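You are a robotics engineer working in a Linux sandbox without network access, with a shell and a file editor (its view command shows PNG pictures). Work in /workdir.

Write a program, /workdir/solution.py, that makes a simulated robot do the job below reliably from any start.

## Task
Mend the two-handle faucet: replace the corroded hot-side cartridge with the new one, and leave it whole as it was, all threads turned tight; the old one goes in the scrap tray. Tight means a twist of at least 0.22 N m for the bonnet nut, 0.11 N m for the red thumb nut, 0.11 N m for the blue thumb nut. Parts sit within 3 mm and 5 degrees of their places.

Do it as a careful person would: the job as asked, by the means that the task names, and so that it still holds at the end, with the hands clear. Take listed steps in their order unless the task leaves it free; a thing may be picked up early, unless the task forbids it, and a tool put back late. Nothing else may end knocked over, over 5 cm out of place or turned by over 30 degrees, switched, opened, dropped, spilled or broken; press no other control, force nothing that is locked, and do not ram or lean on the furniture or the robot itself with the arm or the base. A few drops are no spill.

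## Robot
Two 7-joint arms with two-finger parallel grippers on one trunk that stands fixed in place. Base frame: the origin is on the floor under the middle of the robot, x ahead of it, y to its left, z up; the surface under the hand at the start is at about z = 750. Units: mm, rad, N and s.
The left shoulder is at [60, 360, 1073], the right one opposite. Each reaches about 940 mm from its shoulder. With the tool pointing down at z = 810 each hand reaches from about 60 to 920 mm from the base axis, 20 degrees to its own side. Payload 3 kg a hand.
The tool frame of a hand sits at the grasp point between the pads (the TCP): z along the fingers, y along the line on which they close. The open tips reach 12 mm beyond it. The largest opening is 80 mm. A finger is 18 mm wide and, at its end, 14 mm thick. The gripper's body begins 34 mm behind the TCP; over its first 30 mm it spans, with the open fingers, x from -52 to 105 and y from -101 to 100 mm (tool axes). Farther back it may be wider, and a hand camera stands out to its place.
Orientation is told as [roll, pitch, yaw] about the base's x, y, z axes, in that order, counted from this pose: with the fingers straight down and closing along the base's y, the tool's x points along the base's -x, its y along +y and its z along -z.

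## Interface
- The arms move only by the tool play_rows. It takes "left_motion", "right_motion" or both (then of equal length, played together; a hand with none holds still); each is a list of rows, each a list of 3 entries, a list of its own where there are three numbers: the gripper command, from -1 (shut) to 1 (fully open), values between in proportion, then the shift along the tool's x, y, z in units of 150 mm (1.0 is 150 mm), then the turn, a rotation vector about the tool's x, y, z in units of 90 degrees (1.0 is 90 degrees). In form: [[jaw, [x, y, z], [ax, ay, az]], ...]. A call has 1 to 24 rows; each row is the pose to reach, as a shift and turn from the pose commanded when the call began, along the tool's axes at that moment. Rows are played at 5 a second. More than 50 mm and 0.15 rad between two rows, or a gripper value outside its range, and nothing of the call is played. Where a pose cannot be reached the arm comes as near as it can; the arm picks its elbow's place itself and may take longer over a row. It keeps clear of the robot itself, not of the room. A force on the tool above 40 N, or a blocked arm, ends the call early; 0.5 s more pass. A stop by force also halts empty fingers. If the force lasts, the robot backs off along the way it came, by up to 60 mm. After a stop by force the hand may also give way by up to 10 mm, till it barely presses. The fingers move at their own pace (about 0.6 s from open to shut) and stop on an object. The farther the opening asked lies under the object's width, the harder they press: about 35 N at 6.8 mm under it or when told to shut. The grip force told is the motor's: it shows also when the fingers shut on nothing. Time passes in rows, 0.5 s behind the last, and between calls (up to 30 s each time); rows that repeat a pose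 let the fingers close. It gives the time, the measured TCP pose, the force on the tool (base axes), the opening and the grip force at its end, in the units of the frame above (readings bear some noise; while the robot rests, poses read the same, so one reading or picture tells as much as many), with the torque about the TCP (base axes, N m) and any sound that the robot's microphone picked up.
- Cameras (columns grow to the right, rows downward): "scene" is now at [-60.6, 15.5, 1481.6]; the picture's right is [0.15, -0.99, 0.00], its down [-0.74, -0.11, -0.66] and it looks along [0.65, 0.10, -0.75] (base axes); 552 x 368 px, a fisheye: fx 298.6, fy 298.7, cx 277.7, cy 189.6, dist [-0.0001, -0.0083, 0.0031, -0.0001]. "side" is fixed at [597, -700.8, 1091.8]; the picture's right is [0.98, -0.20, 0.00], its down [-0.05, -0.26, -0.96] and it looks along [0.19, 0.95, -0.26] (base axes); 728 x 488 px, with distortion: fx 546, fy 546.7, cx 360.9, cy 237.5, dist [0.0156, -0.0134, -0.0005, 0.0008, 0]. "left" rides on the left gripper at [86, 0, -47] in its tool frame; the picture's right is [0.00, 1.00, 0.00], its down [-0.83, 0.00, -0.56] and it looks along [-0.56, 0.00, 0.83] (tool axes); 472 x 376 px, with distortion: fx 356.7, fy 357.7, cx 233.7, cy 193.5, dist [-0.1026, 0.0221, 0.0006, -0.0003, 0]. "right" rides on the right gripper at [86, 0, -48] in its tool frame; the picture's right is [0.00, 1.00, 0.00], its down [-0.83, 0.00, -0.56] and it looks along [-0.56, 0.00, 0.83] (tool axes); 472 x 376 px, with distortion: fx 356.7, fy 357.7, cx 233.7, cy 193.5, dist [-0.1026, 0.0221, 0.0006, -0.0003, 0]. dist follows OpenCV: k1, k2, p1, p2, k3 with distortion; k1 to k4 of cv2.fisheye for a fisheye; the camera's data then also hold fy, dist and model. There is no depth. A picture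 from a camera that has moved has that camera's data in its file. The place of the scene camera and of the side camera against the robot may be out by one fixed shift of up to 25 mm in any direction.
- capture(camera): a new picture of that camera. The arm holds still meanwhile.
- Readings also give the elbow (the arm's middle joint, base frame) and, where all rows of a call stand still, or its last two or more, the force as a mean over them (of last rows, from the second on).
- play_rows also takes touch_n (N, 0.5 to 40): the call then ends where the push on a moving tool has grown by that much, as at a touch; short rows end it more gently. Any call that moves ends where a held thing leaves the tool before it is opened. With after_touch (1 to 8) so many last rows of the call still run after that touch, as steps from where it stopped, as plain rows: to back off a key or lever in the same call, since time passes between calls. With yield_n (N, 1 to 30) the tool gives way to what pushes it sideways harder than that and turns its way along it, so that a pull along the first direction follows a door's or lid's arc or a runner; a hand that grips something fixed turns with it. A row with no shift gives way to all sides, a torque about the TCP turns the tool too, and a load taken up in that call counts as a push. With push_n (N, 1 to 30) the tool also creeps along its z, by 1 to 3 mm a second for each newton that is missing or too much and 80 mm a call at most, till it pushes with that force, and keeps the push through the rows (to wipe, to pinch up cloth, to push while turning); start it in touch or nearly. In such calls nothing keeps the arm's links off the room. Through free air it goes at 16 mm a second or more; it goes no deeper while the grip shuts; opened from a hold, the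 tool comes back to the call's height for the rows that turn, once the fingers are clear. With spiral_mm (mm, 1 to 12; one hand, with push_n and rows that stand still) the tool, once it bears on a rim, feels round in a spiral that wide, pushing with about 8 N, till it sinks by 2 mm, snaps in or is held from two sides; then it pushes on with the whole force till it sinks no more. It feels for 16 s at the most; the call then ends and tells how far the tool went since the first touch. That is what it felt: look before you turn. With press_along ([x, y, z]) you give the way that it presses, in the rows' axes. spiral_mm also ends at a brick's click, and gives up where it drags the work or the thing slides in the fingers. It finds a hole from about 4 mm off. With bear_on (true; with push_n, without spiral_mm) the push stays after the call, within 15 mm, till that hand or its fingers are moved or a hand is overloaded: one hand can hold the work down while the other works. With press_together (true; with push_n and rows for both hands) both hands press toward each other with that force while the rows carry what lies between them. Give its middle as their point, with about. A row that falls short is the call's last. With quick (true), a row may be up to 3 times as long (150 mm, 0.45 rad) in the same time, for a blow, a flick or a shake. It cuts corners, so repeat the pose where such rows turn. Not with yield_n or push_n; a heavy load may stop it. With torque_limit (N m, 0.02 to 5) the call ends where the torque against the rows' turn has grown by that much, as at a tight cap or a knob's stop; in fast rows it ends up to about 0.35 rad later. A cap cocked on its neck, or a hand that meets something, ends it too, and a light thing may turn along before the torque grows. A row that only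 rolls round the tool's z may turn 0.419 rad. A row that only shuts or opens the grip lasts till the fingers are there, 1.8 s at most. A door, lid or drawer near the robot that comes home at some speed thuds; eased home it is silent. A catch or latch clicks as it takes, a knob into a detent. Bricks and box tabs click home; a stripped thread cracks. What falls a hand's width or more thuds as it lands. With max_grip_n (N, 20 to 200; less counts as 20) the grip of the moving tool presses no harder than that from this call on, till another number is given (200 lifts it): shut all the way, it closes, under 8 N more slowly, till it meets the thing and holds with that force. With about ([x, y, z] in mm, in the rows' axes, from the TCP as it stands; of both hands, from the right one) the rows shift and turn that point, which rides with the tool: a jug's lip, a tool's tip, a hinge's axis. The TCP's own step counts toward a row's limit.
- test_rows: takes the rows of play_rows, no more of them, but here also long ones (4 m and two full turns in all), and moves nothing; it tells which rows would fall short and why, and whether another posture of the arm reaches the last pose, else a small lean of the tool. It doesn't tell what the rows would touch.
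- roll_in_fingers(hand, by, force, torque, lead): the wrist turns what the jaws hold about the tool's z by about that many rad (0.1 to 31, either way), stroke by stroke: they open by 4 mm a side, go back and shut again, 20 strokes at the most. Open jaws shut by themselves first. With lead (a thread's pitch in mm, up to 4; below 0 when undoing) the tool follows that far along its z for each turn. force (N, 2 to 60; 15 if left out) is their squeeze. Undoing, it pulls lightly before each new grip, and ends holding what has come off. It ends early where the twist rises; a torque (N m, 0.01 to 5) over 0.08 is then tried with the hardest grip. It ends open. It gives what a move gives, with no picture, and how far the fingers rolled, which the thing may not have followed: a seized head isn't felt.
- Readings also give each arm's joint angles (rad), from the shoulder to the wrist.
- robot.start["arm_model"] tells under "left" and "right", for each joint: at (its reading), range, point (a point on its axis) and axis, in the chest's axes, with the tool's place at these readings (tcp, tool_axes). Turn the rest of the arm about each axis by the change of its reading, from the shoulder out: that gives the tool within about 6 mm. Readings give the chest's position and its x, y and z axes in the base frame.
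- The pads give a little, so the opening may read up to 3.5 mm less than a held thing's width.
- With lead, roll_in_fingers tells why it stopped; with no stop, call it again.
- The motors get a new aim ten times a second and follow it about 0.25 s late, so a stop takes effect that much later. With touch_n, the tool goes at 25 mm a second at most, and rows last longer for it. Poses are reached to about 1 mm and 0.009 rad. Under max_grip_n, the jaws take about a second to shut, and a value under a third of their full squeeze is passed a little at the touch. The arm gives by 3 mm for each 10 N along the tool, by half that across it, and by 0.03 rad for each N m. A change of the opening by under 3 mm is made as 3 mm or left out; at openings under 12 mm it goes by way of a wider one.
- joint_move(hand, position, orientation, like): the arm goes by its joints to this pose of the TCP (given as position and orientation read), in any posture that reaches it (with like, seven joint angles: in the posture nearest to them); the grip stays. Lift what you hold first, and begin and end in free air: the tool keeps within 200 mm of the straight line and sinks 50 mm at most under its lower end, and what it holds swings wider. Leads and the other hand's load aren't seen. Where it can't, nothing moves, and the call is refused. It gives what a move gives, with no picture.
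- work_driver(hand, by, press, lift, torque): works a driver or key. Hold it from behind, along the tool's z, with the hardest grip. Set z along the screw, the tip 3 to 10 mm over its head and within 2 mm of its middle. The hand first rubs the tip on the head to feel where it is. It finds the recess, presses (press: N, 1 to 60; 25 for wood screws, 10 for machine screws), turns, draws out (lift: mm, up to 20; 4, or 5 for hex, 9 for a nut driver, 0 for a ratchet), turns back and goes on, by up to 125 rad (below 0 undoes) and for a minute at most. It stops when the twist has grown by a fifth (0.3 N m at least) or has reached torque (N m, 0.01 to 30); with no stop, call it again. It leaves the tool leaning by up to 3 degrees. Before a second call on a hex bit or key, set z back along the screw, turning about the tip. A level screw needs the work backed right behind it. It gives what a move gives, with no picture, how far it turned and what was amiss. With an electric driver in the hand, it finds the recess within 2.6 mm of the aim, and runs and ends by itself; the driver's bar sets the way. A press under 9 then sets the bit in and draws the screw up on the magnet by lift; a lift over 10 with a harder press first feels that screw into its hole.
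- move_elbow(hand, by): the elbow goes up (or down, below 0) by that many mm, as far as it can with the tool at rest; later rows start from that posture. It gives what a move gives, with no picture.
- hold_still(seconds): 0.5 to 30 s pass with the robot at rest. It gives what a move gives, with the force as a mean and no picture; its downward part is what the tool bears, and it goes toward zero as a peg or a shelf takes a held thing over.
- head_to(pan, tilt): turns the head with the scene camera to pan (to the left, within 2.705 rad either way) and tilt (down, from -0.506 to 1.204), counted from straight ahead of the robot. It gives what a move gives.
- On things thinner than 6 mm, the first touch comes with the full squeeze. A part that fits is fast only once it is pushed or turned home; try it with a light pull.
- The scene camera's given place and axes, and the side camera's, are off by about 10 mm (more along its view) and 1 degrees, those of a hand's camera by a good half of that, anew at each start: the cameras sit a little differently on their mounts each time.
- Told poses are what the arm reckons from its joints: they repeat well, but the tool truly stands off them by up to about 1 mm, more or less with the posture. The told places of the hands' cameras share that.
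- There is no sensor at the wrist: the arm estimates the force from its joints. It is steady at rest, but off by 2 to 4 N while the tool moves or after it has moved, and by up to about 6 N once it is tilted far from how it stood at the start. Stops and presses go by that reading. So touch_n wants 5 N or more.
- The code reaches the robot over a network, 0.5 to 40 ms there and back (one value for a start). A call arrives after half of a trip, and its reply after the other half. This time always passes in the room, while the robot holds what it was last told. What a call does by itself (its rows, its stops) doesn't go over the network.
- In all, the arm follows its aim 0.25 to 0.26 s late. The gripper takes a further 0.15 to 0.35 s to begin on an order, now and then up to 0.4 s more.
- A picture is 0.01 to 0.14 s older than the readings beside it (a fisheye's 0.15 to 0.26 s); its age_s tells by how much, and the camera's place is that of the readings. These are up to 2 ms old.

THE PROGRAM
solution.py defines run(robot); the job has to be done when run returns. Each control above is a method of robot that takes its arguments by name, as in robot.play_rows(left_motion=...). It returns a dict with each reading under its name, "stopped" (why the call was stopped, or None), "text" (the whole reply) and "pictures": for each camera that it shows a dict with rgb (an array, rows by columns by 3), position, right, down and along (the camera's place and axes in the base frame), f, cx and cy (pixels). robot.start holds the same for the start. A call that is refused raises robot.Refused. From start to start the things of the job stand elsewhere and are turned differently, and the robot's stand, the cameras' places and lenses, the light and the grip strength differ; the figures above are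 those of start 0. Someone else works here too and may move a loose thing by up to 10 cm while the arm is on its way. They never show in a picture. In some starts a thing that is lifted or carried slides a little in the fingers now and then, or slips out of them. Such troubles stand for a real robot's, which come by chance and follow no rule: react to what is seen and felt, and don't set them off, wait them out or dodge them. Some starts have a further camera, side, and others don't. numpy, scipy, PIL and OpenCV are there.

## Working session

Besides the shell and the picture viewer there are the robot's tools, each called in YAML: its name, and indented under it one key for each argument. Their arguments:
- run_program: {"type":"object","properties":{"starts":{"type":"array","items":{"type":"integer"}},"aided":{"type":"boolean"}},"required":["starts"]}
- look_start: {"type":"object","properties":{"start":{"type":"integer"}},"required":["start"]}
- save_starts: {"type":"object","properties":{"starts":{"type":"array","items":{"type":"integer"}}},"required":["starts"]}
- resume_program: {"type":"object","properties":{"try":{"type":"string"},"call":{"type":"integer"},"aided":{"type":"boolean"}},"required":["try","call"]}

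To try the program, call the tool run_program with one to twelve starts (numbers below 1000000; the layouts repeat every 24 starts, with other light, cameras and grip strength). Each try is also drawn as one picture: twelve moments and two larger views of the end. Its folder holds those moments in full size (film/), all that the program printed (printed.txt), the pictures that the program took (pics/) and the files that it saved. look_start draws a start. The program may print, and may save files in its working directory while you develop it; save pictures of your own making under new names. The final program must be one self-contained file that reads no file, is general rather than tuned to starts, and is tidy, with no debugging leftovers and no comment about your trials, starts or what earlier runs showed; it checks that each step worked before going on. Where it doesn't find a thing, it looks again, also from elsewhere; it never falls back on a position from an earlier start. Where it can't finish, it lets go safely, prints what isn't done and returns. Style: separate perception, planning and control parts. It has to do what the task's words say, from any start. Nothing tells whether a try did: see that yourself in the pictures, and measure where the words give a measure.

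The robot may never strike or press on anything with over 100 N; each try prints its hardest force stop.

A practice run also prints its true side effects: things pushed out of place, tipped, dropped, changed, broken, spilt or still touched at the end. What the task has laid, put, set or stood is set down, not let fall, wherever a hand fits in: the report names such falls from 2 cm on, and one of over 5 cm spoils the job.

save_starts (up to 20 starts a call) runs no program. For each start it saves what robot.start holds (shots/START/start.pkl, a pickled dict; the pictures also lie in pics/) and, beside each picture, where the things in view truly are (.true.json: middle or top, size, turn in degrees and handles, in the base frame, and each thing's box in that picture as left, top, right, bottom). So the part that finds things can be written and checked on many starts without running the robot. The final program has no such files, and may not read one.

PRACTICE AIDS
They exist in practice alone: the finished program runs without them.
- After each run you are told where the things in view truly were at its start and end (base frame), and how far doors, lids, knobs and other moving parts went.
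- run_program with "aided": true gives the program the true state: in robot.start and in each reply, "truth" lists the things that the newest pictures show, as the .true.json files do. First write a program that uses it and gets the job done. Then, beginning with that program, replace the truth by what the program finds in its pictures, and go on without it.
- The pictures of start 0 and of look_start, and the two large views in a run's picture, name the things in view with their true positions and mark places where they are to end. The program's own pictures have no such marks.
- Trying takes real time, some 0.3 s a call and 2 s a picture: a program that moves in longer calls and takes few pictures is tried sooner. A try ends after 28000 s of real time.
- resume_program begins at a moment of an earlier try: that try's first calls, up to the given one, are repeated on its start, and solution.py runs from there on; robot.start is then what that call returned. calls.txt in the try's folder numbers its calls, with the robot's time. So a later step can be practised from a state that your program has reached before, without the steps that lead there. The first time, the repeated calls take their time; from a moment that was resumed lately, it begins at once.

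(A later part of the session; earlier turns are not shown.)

```bash
cd /workdir; ls; ls src src_013 dev; wc -l src/*; cat dev/build.sh; cat src/0*.py src/1_model.py
```

```text
__pycache__
dev
pics
runs
shots
solution.py
src
src_013
start0
tab.py
dev:
base.py
build.sh
ds.py
e1.py
e2.py
e3.py
e4.py
e5.py
e6.py
e7.py
e8.py
exp1.py
exp2.py
exp3.py
hook.py
kin.py
lg.sh
mont.py
mz.py
p14.py
per0.py
pr.sh
t1.py
t2.py
t3.py
t4.py
t5.out
t5.py
t6.py
t7.py
t8.py
tools.py
v1.py
v2.py

src:
1_model.py
2_perception.py
3_planning.py
4_control.py
5_job.py

src_013:
1_model.py
2_perception.py
3_planning.py
4_control.py
5_job.py
  176 src/1_model.py
  320 src/2_perception.py
  133 src/3_planning.py
  171 src/4_control.py
  362 src/5_job.py
 1162 total
cd /workdir; cat src/[1-9]_*.py > solution.py; [ "$1" = final ] || cat dev/hook.py >> solution.py; python3 -m py_compile solution.py && wc -l solution.py
"""Replaces the hot-side cartridge of a two-handle faucet.

Lengths are in mm and angles in degrees, in the robot's base frame, unless a name says otherwise.
"""
from dataclasses import dataclass, replace

import cv2
import numpy as np
from scipy.optimize import least_squares
from scipy.spatial.transform import Rotation

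UP = np.array([0.0, 0.0, 1.0])


def heading(yaw):
    return np.array([np.cos(np.radians(yaw)), np.sin(np.radians(yaw)), 0.0])


def bearing(vector):
    return float(np.degrees(np.arctan2(vector[1], vector[0])))


def at_height(point, z):
    return np.array([point[0], point[1], z])


def ring(radius, height, count=72):
    angle = np.arange(count) * 2 * np.pi / count
    return np.column_stack([radius * np.cos(angle), radius * np.sin(angle), np.full(count, height)])


def leaning(lean, yaw):
    """The rotation that turns by yaw and leans the upright by that much toward it."""
    return Rotation.from_euler("yz", [lean, yaw], degrees=True).as_matrix()


class Trouble(Exception):
    """A step has not worked."""


class Dropped(Trouble):
    """The part has left the fingers."""


# ======================================================================================
# The faucet and its parts
# ======================================================================================

ROUGH_TABLE_HEIGHT = 750.0
FAUCET_HEIGHT = 133.0
HANDLES_APART = 204.0
STEM_SHOULDER, STEM_TIP = 110.0, 123.5      # over the table, with the cartridge fitted
SOCKET_RIM = 68.5


@dataclass(frozen=True)
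class Shape:
    """A round thing: convex pieces from the top down, each made of rings (radius, height)."""
    pieces: tuple
    colour: str = ""
    underside: tuple = ()   # the pieces from the foot up, for a view from below

    @property
    def rings(self):
        return np.array([ring for piece in self.pieces for ring in piece])

    @property
    def radius(self):
        return self.rings[:, 0].max()

    @property
    def height(self):
        return self.rings[:, 1].max()

    def depth(self, axis):
        """How far the thing reaches down from its middle when its axis points this way."""
        radii, heights = self.rings.T
        return np.max(radii * np.hypot(*axis[:2]) - (heights - self.height / 2) * axis[2])


@dataclass(frozen=True)
class Part:
    name: str
    shape: Shape
    standing: Shape         # the edges that show best when it stands by itself
    fitted: Shape           # and when it is the topmost part on the faucet
    level: float            # of its foot over the table, when fitted
    grip: float             # where the fingers take it, over its foot
    width: float            # between the pads
    tilt: float = 0.0       # of the hand, so that the palm clears the stem
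    pitch: float = 0.0
    turns: float = 0.0

    @property
    def opening(self):
        return self.width + 15

    @property
    def slender(self):
        return self.shape.height > 4 * self.shape.radius

    @property
    def thread(self):
        """How much higher it sits when it is screwed off."""
        return self.pitch * self.turns


@dataclass(frozen=True)
class Vessel:
    name: str
    colour: str
    side: float
    floor: float
    rim: float


def circle(radius, height):
    return ((radius, height),)


def cylinder(radius, low, high):
    return ((radius, low), (radius, high))


def stem(level, hidden):
    """The stem's pieces for a part whose foot is at `level` and which hides `hidden` mm of it."""
    shoulder, tip = STEM_SHOULDER - level, STEM_TIP - level
    thread = cylinder(2.9, max(hidden, shoulder), tip)
    shank = cylinder(5.9, hidden, shoulder - 1.4) + circle(4.5, shoulder)
    return (thread, shank) if hidden < shoulder else (thread,)


def thumb_nut(colour):
    body = cylinder(10.7, 0.0, 14.3) + circle(8.05, 17.0)
    shape = Shape((circle(8.05, 17.0), body), colour, (circle(3.3, 0.0), body))
    plain = Shape((body,), colour)
    return Part(f"{colour} thumb nut", shape, plain, plain, 116.0, 16.0, 21.1, pitch=1.0, turns=3.0)


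def cartridge(name, colour):
    pieces = stem(52.0, 19.4) + (cylinder(12.0, 17.0, 19.4), cylinder(10.3, 0.0, 17.0))
    upper = Shape(stem(52.0, 19.4) + (cylinder(12.0, 18.5, 19.4),), colour)
    return Part(name, Shape(pieces, colour, pieces[::-1]), upper, upper, 52.0, 48.0, 11.3)


def handle():
    body = cylinder(21.6, 0.0, 26.5)
    shape = Shape((circle(3.7, 26.5), body), "white", (circle(6.2, 0.0), body))
    return Part("handle", shape, shape, Shape(stem(89.0, 26.5) + (body,), "white"), 89.0, 21.0, 42.8)


def trim_cover():
    hole, top, edge = circle(6.7, 33.3), circle(18.9, 33.3), circle(24.4, 27.5)
    body = circle(24.4, 0.0) + edge + top
    shape = Shape((hole, top, top + edge, body), "", (circle(20.3, 0.0), circle(24.4, 0.0), body))
    return Part("trim cover", shape, Shape((hole, top, edge)), Shape(stem(52.0, 33.3) + (top, edge)),
                52.0, 22.0, 48.5, tilt=40.0)


def bonnet_nut():
    body = cylinder(17.5, 0.0, 18.0)
    shape = Shape((circle(6.2, 18.0), body), "brass", (circle(14.2, 0.0), body))
    return Part("bonnet nut", shape, shape, Shape(stem(58.0, 18.0) + (body,), "brass"),
                58.0, 13.5, 35.0, tilt=40.0, pitch=1.5, turns=3.0)


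def socket():
    shape = Shape((circle(11.1, 16.5), circle(13.7, 16.5), cylinder(13.7, 0.0, 16.5)), "brass")
    return Part("socket", shape, shape, shape, 52.0, 0.0, 0.0)


RED_NUT, BLUE_NUT = thumb_nut("red"), thumb_nut("blue")
OLD_CARTRIDGE, NEW_CARTRIDGE = cartridge("old cartridge", "green"), cartridge("new cartridge", "brass")
HANDLE, COVER, BONNET, SOCKET = handle(), trim_cover(), bonnet_nut(), socket()
DISH = Vessel("spares dish", "blue", 100.0, 4.0, 14.0)
TRAY = Vessel("scrap tray", "red", 130.0, 4.0, 22.0)cat: 'src/0*.py': No such file or directory
```

```bash
cd /workdir; cat src/2_perception.py
```

```text
# ======================================================================================
# Perception
# ======================================================================================

COLOURS = {
    "red": lambda r, g, b, mid: (r > 1.8 * g) & (r > 1.8 * b) & (g < 1.3 * b),
    "blue": lambda r, g, b, mid: (b > 1.35 * r) & (b > 1.1 * g),
    "green": lambda r, g, b, mid: (g > 1.15 * r) & (g > b),
    "brass": lambda r, g, b, mid: (g > 1.5 * b) & (r < 1.6 * g) & (r > 0.9 * g),
    "white": lambda r, g, b, mid: (r < 1.3 * b) & (b < 1.2 * r) & (g > 1.15 * mid),
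}


class View:
    """A picture of a hand camera. `mount` is the camera's error: a shift and a turn (rad)."""

    def __init__(self, picture, mount):
        self.picture = picture
        self.focal = np.array([picture["f"], picture.get("fy", picture["f"])])
        self.middle = np.array([picture["cx"], picture["cy"]])
        self.dist = np.asarray(picture.get("dist", np.zeros(5)), float)
        self.set_mount(mount)

        self.rgb = cv2.GaussianBlur(picture["rgb"].astype(np.float32), (0, 0), 0.8)
        red, green, blue = np.moveaxis(self.rgb, 2, 0)
        mid = float(np.median(green))
        self.tones = np.dstack([(red + green + blue) / 6, red - green, green - blue])
        soft = cv2.GaussianBlur(self.tones, (0, 0), 0.9)
        du, dv = (cv2.Sobel(soft, cv2.CV_32F, *order) / 8 for order in ((1, 0), (0, 1)))
        self.edges = np.dstack([(du * du).sum(2), (du * dv).sum(2), (dv * dv).sum(2)])
        self.broad_edges = cv2.GaussianBlur(self.edges, (0, 0), 1.6)
        self.grain = 3 * float(np.median(self.edges[..., 0] + self.edges[..., 2]))
        self.masks = {colour: test(red + 3, green + 3, blue + 3, mid) for colour, test in COLOURS.items()}

    def set_mount(self, mount):
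        told = np.column_stack([self.picture[axis] for axis in ("right", "down", "along")])
        self.place = self.picture["position"] + told @ mount[:3]
        self.axes = told @ Rotation.from_rotvec(mount[3:]).as_matrix()

    def project(self, points):
        local = (points - self.place) @ self.axes
        x, y = np.moveaxis(local[..., :2] / np.maximum(local[..., 2:], 1.0), -1, 0)
        k1, k2, p1, p2, k3 = self.dist
        rr = np.minimum(x * x + y * y, 1.5)
        gain = 1 + rr * (k1 + rr * (k2 + rr * k3))
        u = x * gain + 2 * p1 * x * y + p2 * (rr + 2 * x * x)
        v = y * gain + p1 * (rr + 2 * y * y) + 2 * p2 * x * y
        return np.stack([u, v], -1) * self.focal + self.middle

    def on_level(self, pixels, z):
        """Where the rays through the pixels meet the level plane at height z."""
        flat = (np.reshape(pixels, (-1, 1, 2)) - self.middle) / self.focal
        flat = cv2.undistortPoints(flat, np.eye(3), self.dist)[:, 0]
        rays = np.column_stack([flat, np.ones(len(flat))]) @ self.axes.T
        return self.place + rays * ((z - self.place[2]) / np.minimum(rays[:, 2], -1e-3))[:, None]

    def shows(self, pixels):
        rows, columns = self.rgb.shape[:2]
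        return np.all((pixels >= 2) & (pixels < (columns - 3, rows - 3)), axis=-1)


def sample(image, pixels):
    u, v = np.moveaxis(pixels.astype(np.float32), -1, 0)
    return cv2.remap(image, u, v, cv2.INTER_LINEAR, borderMode=cv2.BORDER_REPLICATE)


def outline(view, shape, foot, turn=np.eye(3), spacing=2.0):
    """Points (from the foot) on the shape's visible edges, and the edges' normals in the picture."""
    from_below = (view.place - foot) @ turn[:, 2] < shape.height / 2
    points, normals, nearer = [], [], []
    for piece in shape.underside if from_below else shape.pieces:
        corners = np.vstack([ring(*level) for level in piece]) @ turn.T
        pixels = view.project(foot + corners)
        hull = cv2.convexHull(pixels.astype(np.float32), returnPoints=False)[:, 0]
        hull = np.append(hull, hull[0])
        run = np.append(0, np.cumsum(np.linalg.norm(np.diff(pixels[hull], axis=0), axis=1)))
        marks = np.linspace(0, run[-1], int(np.clip(run[-1] / spacing, 12, 400)), endpoint=False)
        own = np.column_stack([np.interp(marks, run, corners[hull, k]) for k in range(3)])
        line = view.project(foot + own)
        along = np.roll(line, -1, 0) - np.roll(line, 1, 0)
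        outward = along[:, ::-1] * (1, -1) / (np.hypot(*along.T)[:, None] + 1e-6)
        free = np.ones(len(line), bool)
        for other, out in nearer:
            free &= (line @ out.T - np.sum(other * out, axis=1)).max(1) > 1
        points.append(own[free])
        normals.append(outward[free])
        nearer.append((line, outward))
    return np.vstack(points), np.vstack(normals)


def edge_support(view, points, normals, feet, broad=False):
    """For each foot, the share of the outline that lies along edges of the picture."""
    pixels = view.project(feet[:, None] + points)
    uu, uv, vv = np.moveaxis(sample(view.broad_edges if broad else view.edges, pixels), -1, 0)
    nu, nv = normals.T
    across = uu * nu * nu + 2 * uv * nu * nv + vv * nv * nv
    along = uu + vv - across
    return np.mean(view.shows(pixels) * across / (across + 4 * along + view.grain), axis=1)


def colour_share(view, shape, foot, turn=np.eye(3)):
    """The share of the shape's image that has the shape's colour."""
    if not shape.colour:
        return 1.0
    inside = np.zeros(view.rgb.shape[:2], np.uint8)
    for piece in shape.pieces:
        pixels = view.project(foot + np.vstack([ring(*level, 24) for level in piece]) @ turn.T)
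        cv2.fillConvexPoly(inside, cv2.convexHull(np.round(pixels).astype(np.int32)), 1)
    return float(view.masks[shape.colour][inside > 0].mean()) if inside.any() else 0.0


def edge_errors(view, shape, foot, reach, turn=np.eye(3)):
    """Pairs the outline with the edges within `reach` pixels; gives their distances for any pose."""
    points, normals = outline(view, shape, foot, turn)
    pixels = view.project(foot + points)
    steps = np.arange(-reach - 0.5, reach + 0.75, 0.25)
    tones = sample(view.tones, pixels[:, None] + steps[:, None] * normals[:, None])
    slope = np.linalg.norm(tones[:, 4:] - tones[:, :-4], axis=2)
    peak = slope.max(1)
    crest = np.maximum(slope - 0.7 * peak[:, None], 0) + 1e-9
    edges = pixels + (crest @ steps[2:-2] / crest.sum(1))[:, None] * normals
    weight = view.shows(pixels) * peak ** 2 / (peak ** 2 + 4 * view.grain)
    return lambda foot, new_turn=turn: weight * np.sum(
        (view.project(foot + points @ turn @ new_turn.T) - edges) * normals, axis=1)


def refine(view, shape, foot):
    for reach in (3, 2):
        errors = edge_errors(view, shape, foot, reach)
        xy = least_squares(lambda xy: np.append(errors(np.append(xy, foot[2])), 0.1 * (xy - foot[:2])),
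                           foot[:2], loss="soft_l1", f_scale=0.5).x
        foot = np.append(xy, foot[2])
    return foot


def best_match(view, shape, guess, span):
    """The best place within `span` of the guess for the shape's foot, and its edge support."""
    tiles = int(np.ceil(span / 20))
    half = span / tiles
    middles = (np.arange(tiles) * 2 + 1) * half - span
    candidates = []
    for middle in (guess + (x, y, 0) for x in middles for y in middles):
        corners = middle + shape.height / 2 * UP + ring(1.4 * half, 0.0, 8)
        if not view.shows(view.project(np.vstack([corners, corners.mean(0)]))).any():
            continue
        step = 1.5 * np.linalg.norm(middle + shape.height * UP - view.place) / view.focal[0]
        offsets = np.linspace(-half, half, int(2 * half / step) + 2)
        feet = middle + np.array([(x, y, 0) for x in offsets for y in offsets])
        support = edge_support(view, *outline(view, shape, middle, spacing=4.0), feet)
        candidates.append((support.max(), feet[support.argmax()]))
    best = (guess, 0.0)
    for _, foot in sorted(candidates, key=lambda candidate: -candidate[0])[:8]:
        if colour_share(view, shape, foot) > 0.2:
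            foot = refine(view, shape, foot)
            support = edge_support(view, *outline(view, shape, foot), foot[None])[0]
            best = max(best, (foot, support), key=lambda match: match[1])
    return best


@dataclass(frozen=True)
class Lie:
    """How a shape lies: where its middle is and how it is turned from the upright."""
    shape: Shape
    middle: np.ndarray
    turn: np.ndarray

    @property
    def axis(self):
        return self.turn[:, 2]

    @property
    def foot(self):
        return self.middle - self.shape.height / 2 * self.axis

    @property
    def lean(self):
        return float(np.degrees(np.arccos(np.clip(self.axis[2], -1, 1))))

    def supports(self, view, shifts, broad=False):
        edges = outline(view, self.shape, self.foot, self.turn, 4.0 if broad else 2.0)
        return edge_support(view, *edges, self.foot + shifts, broad)

    def support(self, views):
        colour = np.mean([colour_share(view, self.shape, self.foot, self.turn) for view in views])
        return min(colour / 0.3, 1) * np.mean([self.supports(view, np.zeros((1, 3))) for view in views])

    def changed(self, change):
        """Shifted by the first three numbers, tipped by the last two (rad)."""
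        tip = Rotation.from_rotvec(np.append(change[3:], 0)).as_matrix()
        return Lie(self.shape, self.middle + change[:3], self.turn @ tip)

    def fitted_to(self, views):
        lie = self
        for reach in (5, 3, 2):
            errors = [edge_errors(view, lie.shape, lie.foot, reach, lie.turn) for view in views]

            def residuals(change):
                new = lie.changed(change)
                return np.concatenate([change * (0.1, 0.1, 0.1, 2, 2), *(error(new.foot, new.turn) for error in errors)])

            lie = lie.changed(least_squares(residuals, np.zeros(5), loss="soft_l1", f_scale=0.5,
                                            x_scale=(1, 1, 1, 0.05, 0.05), max_nfev=8).x)
        return lie


def rough_lies(view, part, floors, half):
    """Likely lies of the part on square patches of floor (middles, half a side), the best first."""
    leans = (0, 25, 50, 75, 99) if part.slender else (0, 30, 90, 148, 180)
    turns = [leaning(lean, yaw) for lean in leans
             for yaw in np.linspace(0, 360, 1 + int(24 * np.sin(np.radians(lean))), endpoint=False)]
    offsets = np.linspace(-half, half, int(half / 1.1))
    shifts = np.array([(x, y, 0) for x in offsets for y in offsets])
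    rated = []
    for floor in floors:
        near = view.project(floor + shifts + part.shape.radius * UP)
        wanted = view.shows(near)
        if part.shape.colour:
            wanted &= sample(cv2.blur(np.float32(view.masks[part.shape.colour]), (15, 15)), near[None])[0] > 0.15
        for turn in turns if wanted.any() else ():
            lie = Lie(part.shape, floor + part.shape.depth(turn[:, 2]) * UP, turn)
            support = lie.supports(view, shifts[wanted], broad=True)
            rated.append((support.max(), replace(lie, middle=lie.middle + shifts[wanted][support.argmax()])))
    lies = []
    for _, lie in sorted(rated, key=lambda pair: -pair[0]):
        if sum(np.linalg.norm(lie.middle - other.middle) < 15 for other in lies) < 8:
            lies.append(lie)
    return lies


def best_lie(views, part, guess):
    """The lie near the guessed middle that fits best in all the views, and its support."""
    best = (None, 0.0)
    for view in views:
        for lie in rough_lies(view, part, [guess - part.shape.radius * UP], 25)[:6]:
            ray = (lie.middle - view.place) / np.linalg.norm(lie.middle - view.place)
            shifts = np.arange(-45, 45, 1.5)[:, None] * ray
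            support = sum(lie.supports(other, shifts, broad=True) for other in views)
            lie = replace(lie, middle=lie.middle + shifts[support.argmax()]).fitted_to(views)
            for lie in (lie, lie.changed(np.array([0, 0, 0, np.pi, 0])).fitted_to(views)):
                best = max(best, (lie, lie.support(views)), key=lambda pair: pair[1])
    return best


def blobs(view, colour):
    """The convex outlines of the patches that have this colour, the largest first."""
    mask = cv2.morphologyEx(view.masks[colour].astype(np.uint8), cv2.MORPH_OPEN, np.ones((3, 3)))
    contours = cv2.findContours(mask, cv2.RETR_EXTERNAL, cv2.CHAIN_APPROX_SIMPLE)[0]
    hulls = sorted(map(cv2.convexHull, contours), key=cv2.contourArea, reverse=True)
    return [hull[:, 0].astype(np.float32) for hull in hulls if cv2.contourArea(hull) > 30]


def spot_thumb_nut(view, nut, table):
    """The foot of a thumb nut that sits on a handle anywhere in the view, or None."""
    rise = nut.level - HANDLE.level
    cap = tuple(tuple((r, z + rise) for r, z in piece) for piece in nut.fitted.pieces)
    capped_handle = Shape(cap + HANDLE.shape.pieces[-1:])
    found = [(None, 0.55)]
    for hull in blobs(view, nut.shape.colour):
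        centre = view.on_level(cv2.minEnclosingCircle(hull)[0], table + nut.level + 8)[0]
        area = cv2.contourArea(hull) * (np.linalg.norm(centre - view.place) / view.focal[0]) ** 2
        if 100 < area < 1000:
            foot, _ = best_match(view, nut.fitted, centre - 8 * UP, 8)
            found.append((foot, best_match(view, capped_handle, foot - rise * UP, 3)[1]))
    return max(found, key=lambda match: match[1])[0]


def spot_vessel(view, vessel, table):
    """The middle of the vessel's floor (or None), and whether all of the vessel is in view."""
    for hull in blobs(view, vessel.colour):
        rim = view.on_level(hull, table + vessel.rim)[:, :2].astype(np.float32)
        middle, sides, _ = cv2.minAreaRect(rim)
        if min(sides) > 0.4 * vessel.side and 0.7 * vessel.side < max(sides) < 1.4 * vessel.side:
            whole = min(sides) > 0.9 * vessel.side and max(sides) < 1.25 * vessel.side
            return np.append(middle, table + vessel.floor), whole
    return None, False


class Calibration:
    """Finds the error of a hand camera's mount, and an upright thing's foot, from several views."""
    MOUNT_SPREAD = np.array([6.0, 6.0, 6.0, 0.01, 0.01, 0.01])

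    def __init__(self, shape, foot):
        self.shape, self.foot, self.mount = shape, foot, np.zeros(6)
        self.sightings = []

    def add(self, view):
        """Looks for the thing in a further view, and takes the view in if it is there."""
        foot, support = best_match(view, self.shape, self.foot, 30 if len(self.sightings) < 3 else 10)
        if support < 0.3:
            return False
        middle = self.shape.height / 2 * UP
        self.sightings.append((view, view.project(foot + middle)))
        self._solve(lambda foot: [2 * (view.project(foot + middle) - pixel) for view, pixel in self.sightings])
        return True

    def finish(self, foot_height):
        """Fits the outline in all views, the foot's height being known. Gives the misfit in pixels."""
        rise = foot_height - self.foot[2]
        self.foot = self.foot + rise * UP
        told = self.sightings[0][0].axes
        self.mount = self.mount + np.append(rise * UP @ told, np.zeros(3))
        for reach in (4, 3, 2):
            for view, _ in self.sightings:
                view.set_mount(self.mount)
            errors = [edge_errors(view, self.shape, self.foot, reach) for view, _ in self.sightings]
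            self._solve(lambda foot: [0.5 * error(foot) for error in errors])
        return max(np.median(np.abs(error(self.foot))) for error in errors)

    def _solve(self, errors):
        def residuals(x):
            for view, _ in self.sightings:
                view.set_mount(x[:6])
            return np.concatenate([x[:6] / self.MOUNT_SPREAD, *errors(np.append(x[6:], self.foot[2]))])

        x = least_squares(residuals, np.append(self.mount, self.foot[:2]), loss="soft_l1",
                          x_scale=np.append(self.MOUNT_SPREAD, (5.0, 5.0))).x
        residuals(x)
        self.mount, self.foot = x[:6], np.append(x[6:], self.foot[2])
```

```bash
cd /workdir; cat src/3_planning.py src/4_control.py
```

```text
# ======================================================================================
# Planning
# ======================================================================================

@dataclass(frozen=True)
class Pose:
    """The hand holds, or is about to hold, a part whose axis runs through `point`.

    The hand leans by `tilt` toward `yaw`, its camera on the upper side. The yaw is not wrapped, as
    the wrist cannot go round. `lead` is how far toward `yaw` the part sits off the pads' middle.
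    """
    point: np.ndarray
    yaw: float
    tilt: float = 0.0
    lead: float = 0.0

    @property
    def axes(self):
        lean = Rotation.from_euler("yz", [self.tilt, self.yaw], degrees=True)
        return lean.as_matrix() @ np.diag([-1.0, 1.0, -1.0])

    @property
    def tcp(self):
        return self.point - self.lead * heading(self.yaw) - self.tilt / 10 * self.axes[:, 2]

    def moved(self, shift):
        return replace(self, point=self.point + shift)

    def at(self, z):
        return replace(self, point=at_height(self.point, z))

    def toward(self, other, share):
        return Pose(*(mine + (theirs - mine) * share for mine, theirs in
                      zip(vars(self).values(), vars(other).values())))


def path(start, goal, step):
    """Poses from start to goal, spaced as the rows of a call may be."""
    distance = np.linalg.norm(goal.point - start.point)
    angle = np.hypot(goal.yaw - start.yaw, goal.tilt - start.tilt)
    only_rolls = start.tilt == goal.tilt == 0 and distance < 1.5
    count = int(max(1, np.ceil(distance / step), np.ceil(angle / (23.0 if only_rolls else 8.0))))
    return [start.toward(goal, (k + 1) / count) for k in range(count)]


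def viewpoint(target, yaw, tilt, z):
    """The pose at height z from which the camera has the target ahead of the fingers."""
    pose = Pose(at_height(target, z), yaw, tilt)
    camera = pose.tcp + pose.axes @ (86.0, 0.0, -47.0)
    ray = pose.axes @ (-0.62, 0.0, 0.78)
    seen = camera + ray * (target[2] - camera[2]) / ray[2]
    shift = (target - seen) @ heading(yaw)
    return pose.moved((shift if tilt else min(shift, 0.0)) * heading(yaw))


def hand_points(opening):
    """Points on the fingers, the palm, the wrist and the camera, in the tool's frame."""
    fingers = [(x, side * (opening / 2 + y), z) for x in (-9, 9) for side in (-1, 1)
               for y, z in ((0, 12), (14, 12), (0, -10), (20, -10), (26, -34))]
    palm = [(side * x, y, z) for side in (-1, 1) for y in np.linspace(-101, 101, 15)
            for x, z in ((20, -34), (26, -50), (33, -66), (33, -100))]
    wrist = [(x, y, z) for x, y, _ in ring(48.0, 0.0, 12) for z in (-110, -140, -170)]
    camera = [(x, y, z) for x in (45, 65, 85, 108) for y in (-24, 0, 24) for z in (-28, -70)]
    return np.array(fingers + palm + wrist + camera)


class Bench:
    """What stands where, and where there is room for the hand."""
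    ROOM = 8.0

    def __init__(self):
        self.table = ROUGH_TABLE_HEIGHT
        self.hot = None             # the hot side's axis
        self.left = None            # the direction from the cold side to the hot side
        self.places = {}            # the foot of each loose part, the floor of each vessel

    @property
    def front(self):
        return np.cross(UP, self.left)

    @property
    def cold(self):
        return self.hot - HANDLES_APART * self.left

    def seat(self, part):
        return at_height(self.cold if part is BLUE_NUT else self.hot, self.table + part.level)

    def travel_height(self, part=None):
        """The hand's height at which it, and the part that it holds, pass over everything."""
        return self.table + FAUCET_HEIGHT + 12 + (part.grip if part else 12)

    def obstacles(self, without):
        """Rounded boxes along the faucet: (middle, half length, half depth, rounding, height)."""
        middle = (self.hot + self.cold) / 2
        boxes = [(middle, 150, 55, 0, 52), (middle + 65 * self.front, 0, 75, 22, FAUCET_HEIGHT),
                 (self.cold, 0, 0, 25, FAUCET_HEIGHT), (self.hot, 0, 0, 25, FAUCET_HEIGHT)]
        for thing, place in self.places.items():
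            if thing in without:
                continue
            if isinstance(thing, Vessel):
                boxes.append((place, 0, 0, 0.7 * thing.side, thing.rim))
            else:
                boxes.append((place, 0, 0, thing.shape.radius, place[2] - self.table + thing.shape.height))
        return boxes

    def clearance(self, points, without=(), flat=False):
        """How far the points keep from the obstacles; with `flat`, as seen from above."""
        least = np.inf
        for middle, length, depth, rounding, height in self.obstacles(without):
            apart = np.abs((points - middle) @ np.column_stack([self.left, self.front]))
            aside = np.linalg.norm(np.maximum(apart - (length, depth), 0), axis=1) - rounding
            least = min(least, (aside if flat else np.maximum(aside, points[:, 2] - self.table - height)).min())
        return least

    def room_for_hand(self, part, foot, yaw):
        pose = Pose(foot + part.grip * UP, yaw, part.tilt)
        return self.clearance(pose.tcp + hand_points(part.opening) @ pose.axes.T, without=(part,))

    def grasp_yaw(self, part, foot, liked, low, high):
        """The yaw nearest to the liked one at which the hand has room around the part."""
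        yaws = [yaw for yaw in liked + 15 * np.arange(-12, 13) if low <= yaw <= high]
        return max(yaws, key=lambda yaw: (min(self.room_for_hand(part, foot, yaw), self.ROOM), -abs(yaw - liked)))

    def free_spot(self, part, yaw, lefts):
        """The first place on the table in front of the faucet with room for the part and the hand."""
        def room(foot):
            around = self.clearance(foot[None], without=(part,), flat=True) - part.shape.radius
            return min(around - 12, self.room_for_hand(part, foot, yaw), 1.5 * self.ROOM)

        return max((at_height(self.hot + left * self.left + front * self.front, self.table)
                    for left in lefts for front in (180, 150, 120)), key=room)


# ======================================================================================
# Control
# ======================================================================================

LIGHT_GRIP, FIRM_GRIP = 20.0, 30.0
TOUCH = 6.0


class Arm:
    """One arm with its gripper and its camera."""

    def __init__(self, robot, side):
        self.robot, self.side = robot, side
        self.outward = 1 if side == "left" else -1
        self.shoulder = np.array([60.0, 360.0 * self.outward, 1073.0])
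        self.mount = np.zeros(6)
        self.held = None
        self.jaw = 1.0
        self.pose = Pose(np.zeros(3), 0.0)
        self._read(robot.start)
        self._take_up_reading()

    def _read(self, reply):
        self.tcp = np.array(reply[f"{self.side}_position"])
        turn = Rotation.from_euler("xyz", reply[f"{self.side}_orientation"])
        self.axes = turn.as_matrix() @ np.diag([-1.0, 1.0, -1.0])
        self.gap = reply[f"{self.side}_finger_gap"]

    def _take_up_reading(self):
        """Goes on from where the arm is, after it has not gone where it was told."""
        self.commanded = (self.tcp, self.axes)
        turned = bearing(np.cross(self.axes[:, 1], UP)) - self.pose.yaw
        tilt = np.degrees(np.arcsin(self.axes[2, 0]))
        self.pose = replace(self.pose, yaw=self.pose.yaw + (turned + 180) % 360 - 180,
                            tilt=tilt if tilt > 1 else 0.0)
        self.pose = self.pose.moved(self.tcp - self.pose.tcp)

    @property
    def point(self):
        """Where the pose's point really is."""
        return self.pose.point + self.tcp - self.pose.tcp

    def facing(self, point, roll=0.0):
        """The yaw at which the wrist is rolled outward by that much; it goes from -190 to 115."""
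        return bearing(point - self.shoulder) + self.outward * roll

    def yaw_range(self, point):
        return sorted((self.facing(point, -170), self.facing(point, 100)))

    def look(self):
        return View(self.robot.capture(camera=self.side)["pictures"][self.side], self.mount)

    def _play(self, poses, **options):
        """Plays the poses as rows. Gives False if a touch has ended them."""
        for first in range(0, len(poses), 24):
            some = poses[first:first + 24]
            tcp, axes = self.commanded
            rows = [[self.jaw, ((pose.tcp - tcp) @ axes / 150).tolist(),
                     (Rotation.from_matrix(axes.T @ pose.axes).as_rotvec() / (np.pi / 2)).tolist()]
                    for pose in some]
            reply = self.robot.play_rows(**{f"{self.side}_motion": rows}, **options)
            self._read(reply)
            start, self.pose = self.pose, some[-1]
            self.commanded = (self.pose.tcp, self.pose.axes)
            stopped = reply["stopped"] or ""
            if "touch_n" in options and "as much as was asked" in stopped:
                way = self.commanded[0] - tcp
                share = np.clip((self.tcp - tcp) @ way / (way @ way), 0, 1)
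                self.commanded = (tcp + share * way, self.pose.axes)
                self.pose = self.pose.moved(self.commanded[0] - self.pose.tcp)
                return False
            if stopped or "out of reach" in reply["text"]:
                turned = bearing(np.cross(self.axes[:, 1], UP))
                self.pose = min([start, *some], key=lambda pose: np.linalg.norm(pose.tcp - self.tcp)
                                + abs((pose.yaw - turned + 180) % 360 - 180))
                self._take_up_reading()
                self._check_hold(after_stop=True)
                raise Trouble(stopped or f"the {self.side} arm cannot reach that far")
            self._check_hold()
            if self.jaw > -1:
                self.trim(0.25)
        return True

    def _check_hold(self, after_stop=False):
        if self.held and after_stop:
            self._read(self.robot.hold_still(seconds=1.0))
        if self.held and self.gap < self.held.width - 4:
            part, self.held = self.held, None
            raise Dropped(f"the {part.name} has slipped out of the fingers")

    def go(self, pose, step=40.0):
        self._play(path(self.pose, pose, step))

    def feel(self, pose, force=TOUCH):
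        """Goes slowly to the pose. Gives False if it meets something on the way."""
        return self._play(path(self.pose, pose, 2.5), touch_n=force)

    def travel(self, pose, height):
        """Goes up to the height, over, and down to the pose."""
        top = max(height, pose.point[2])
        if self.pose.point[2] < top - 2:
            self.go(self.pose.at(top))
        if self.pose.tilt == 0 and abs(pose.yaw - self.pose.yaw) > 40:
            self.go(replace(self.pose, yaw=pose.yaw))
        self.go(pose.at(top))
        if pose.point[2] < top:
            self.go(pose)

    def trim(self, share=1.0):
        """In free air: makes up, in the following moves, for how far the hand stands off its aim."""
        tcp, axes = self.commanded
        turn = Rotation.from_matrix(axes.T @ self.axes).as_rotvec()
        self.commanded = (tcp + share * (self.tcp - tcp), axes @ Rotation.from_rotvec(0.25 * turn).as_matrix())

    def set_opening(self, width):
        """The fingers go to this opening during the next move."""
        self.held = None
        self.jaw = float(np.clip(width / 40 - 1, -1, 1))

    def open(self, width):
        self.set_opening(width)
        self._play([self.pose])

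    def shut(self, force):
        self.jaw = -1.0
        self._play([self.pose], max_grip_n=force)

    def grip(self, part, force=LIGHT_GRIP):
        """Shuts the fingers. Gives whether they hold something as wide as the part."""
        self.shut(force)
        self.held = part if abs(self.gap - part.width) < 2.2 else None
        return self.held is not None

    def pulls_free(self):
        """Whether the held part follows a light pull upward."""
        start = self.pose
        for _ in range(2):
            before = self.tcp[2]
            self.go(self.pose.moved(3.0 * UP))
            if self.tcp[2] - before < 1.6:
                self.go(start)
                return False
        return True

    def turn(self, yaw, pitch):
        """Turns the held nut to this yaw, following its thread."""
        self.go(replace(self.pose.moved(pitch * (yaw - self.pose.yaw) / 360 * UP), yaw=yaw))

    def stroke(self, yaw, pitch):
        """Turns the held nut to this yaw. Gives False if the pads slip round it instead.

        The nuts have flats, so the opening swells and shrinks while the pads slip, and only then.
        """
        start = self.pose.yaw
        gaps = []
        for angle in (3, 11, 19, 27) if self.pose.tilt else (4, 11.5, 19, 26.5, 34, 41.5):
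            self.turn(start + np.sign(yaw - start) * angle, pitch)
            gaps.append(self.gap)
        follows = np.ptp(gaps) < 0.45
        self.turn(yaw, pitch * follows)
        return follows

    def spiral_in(self):
        """Presses the held part down and feels round for the hole."""
        reply = self.robot.play_rows(**{f"{self.side}_motion": [[self.jaw, [0, 0, 0], [0, 0, 0]]] * 3},
                                     push_n=8, spiral_mm=4, press_along=(-UP @ self.axes).tolist())
        self._read(reply)
        self._take_up_reading()
        self._check_hold()
```

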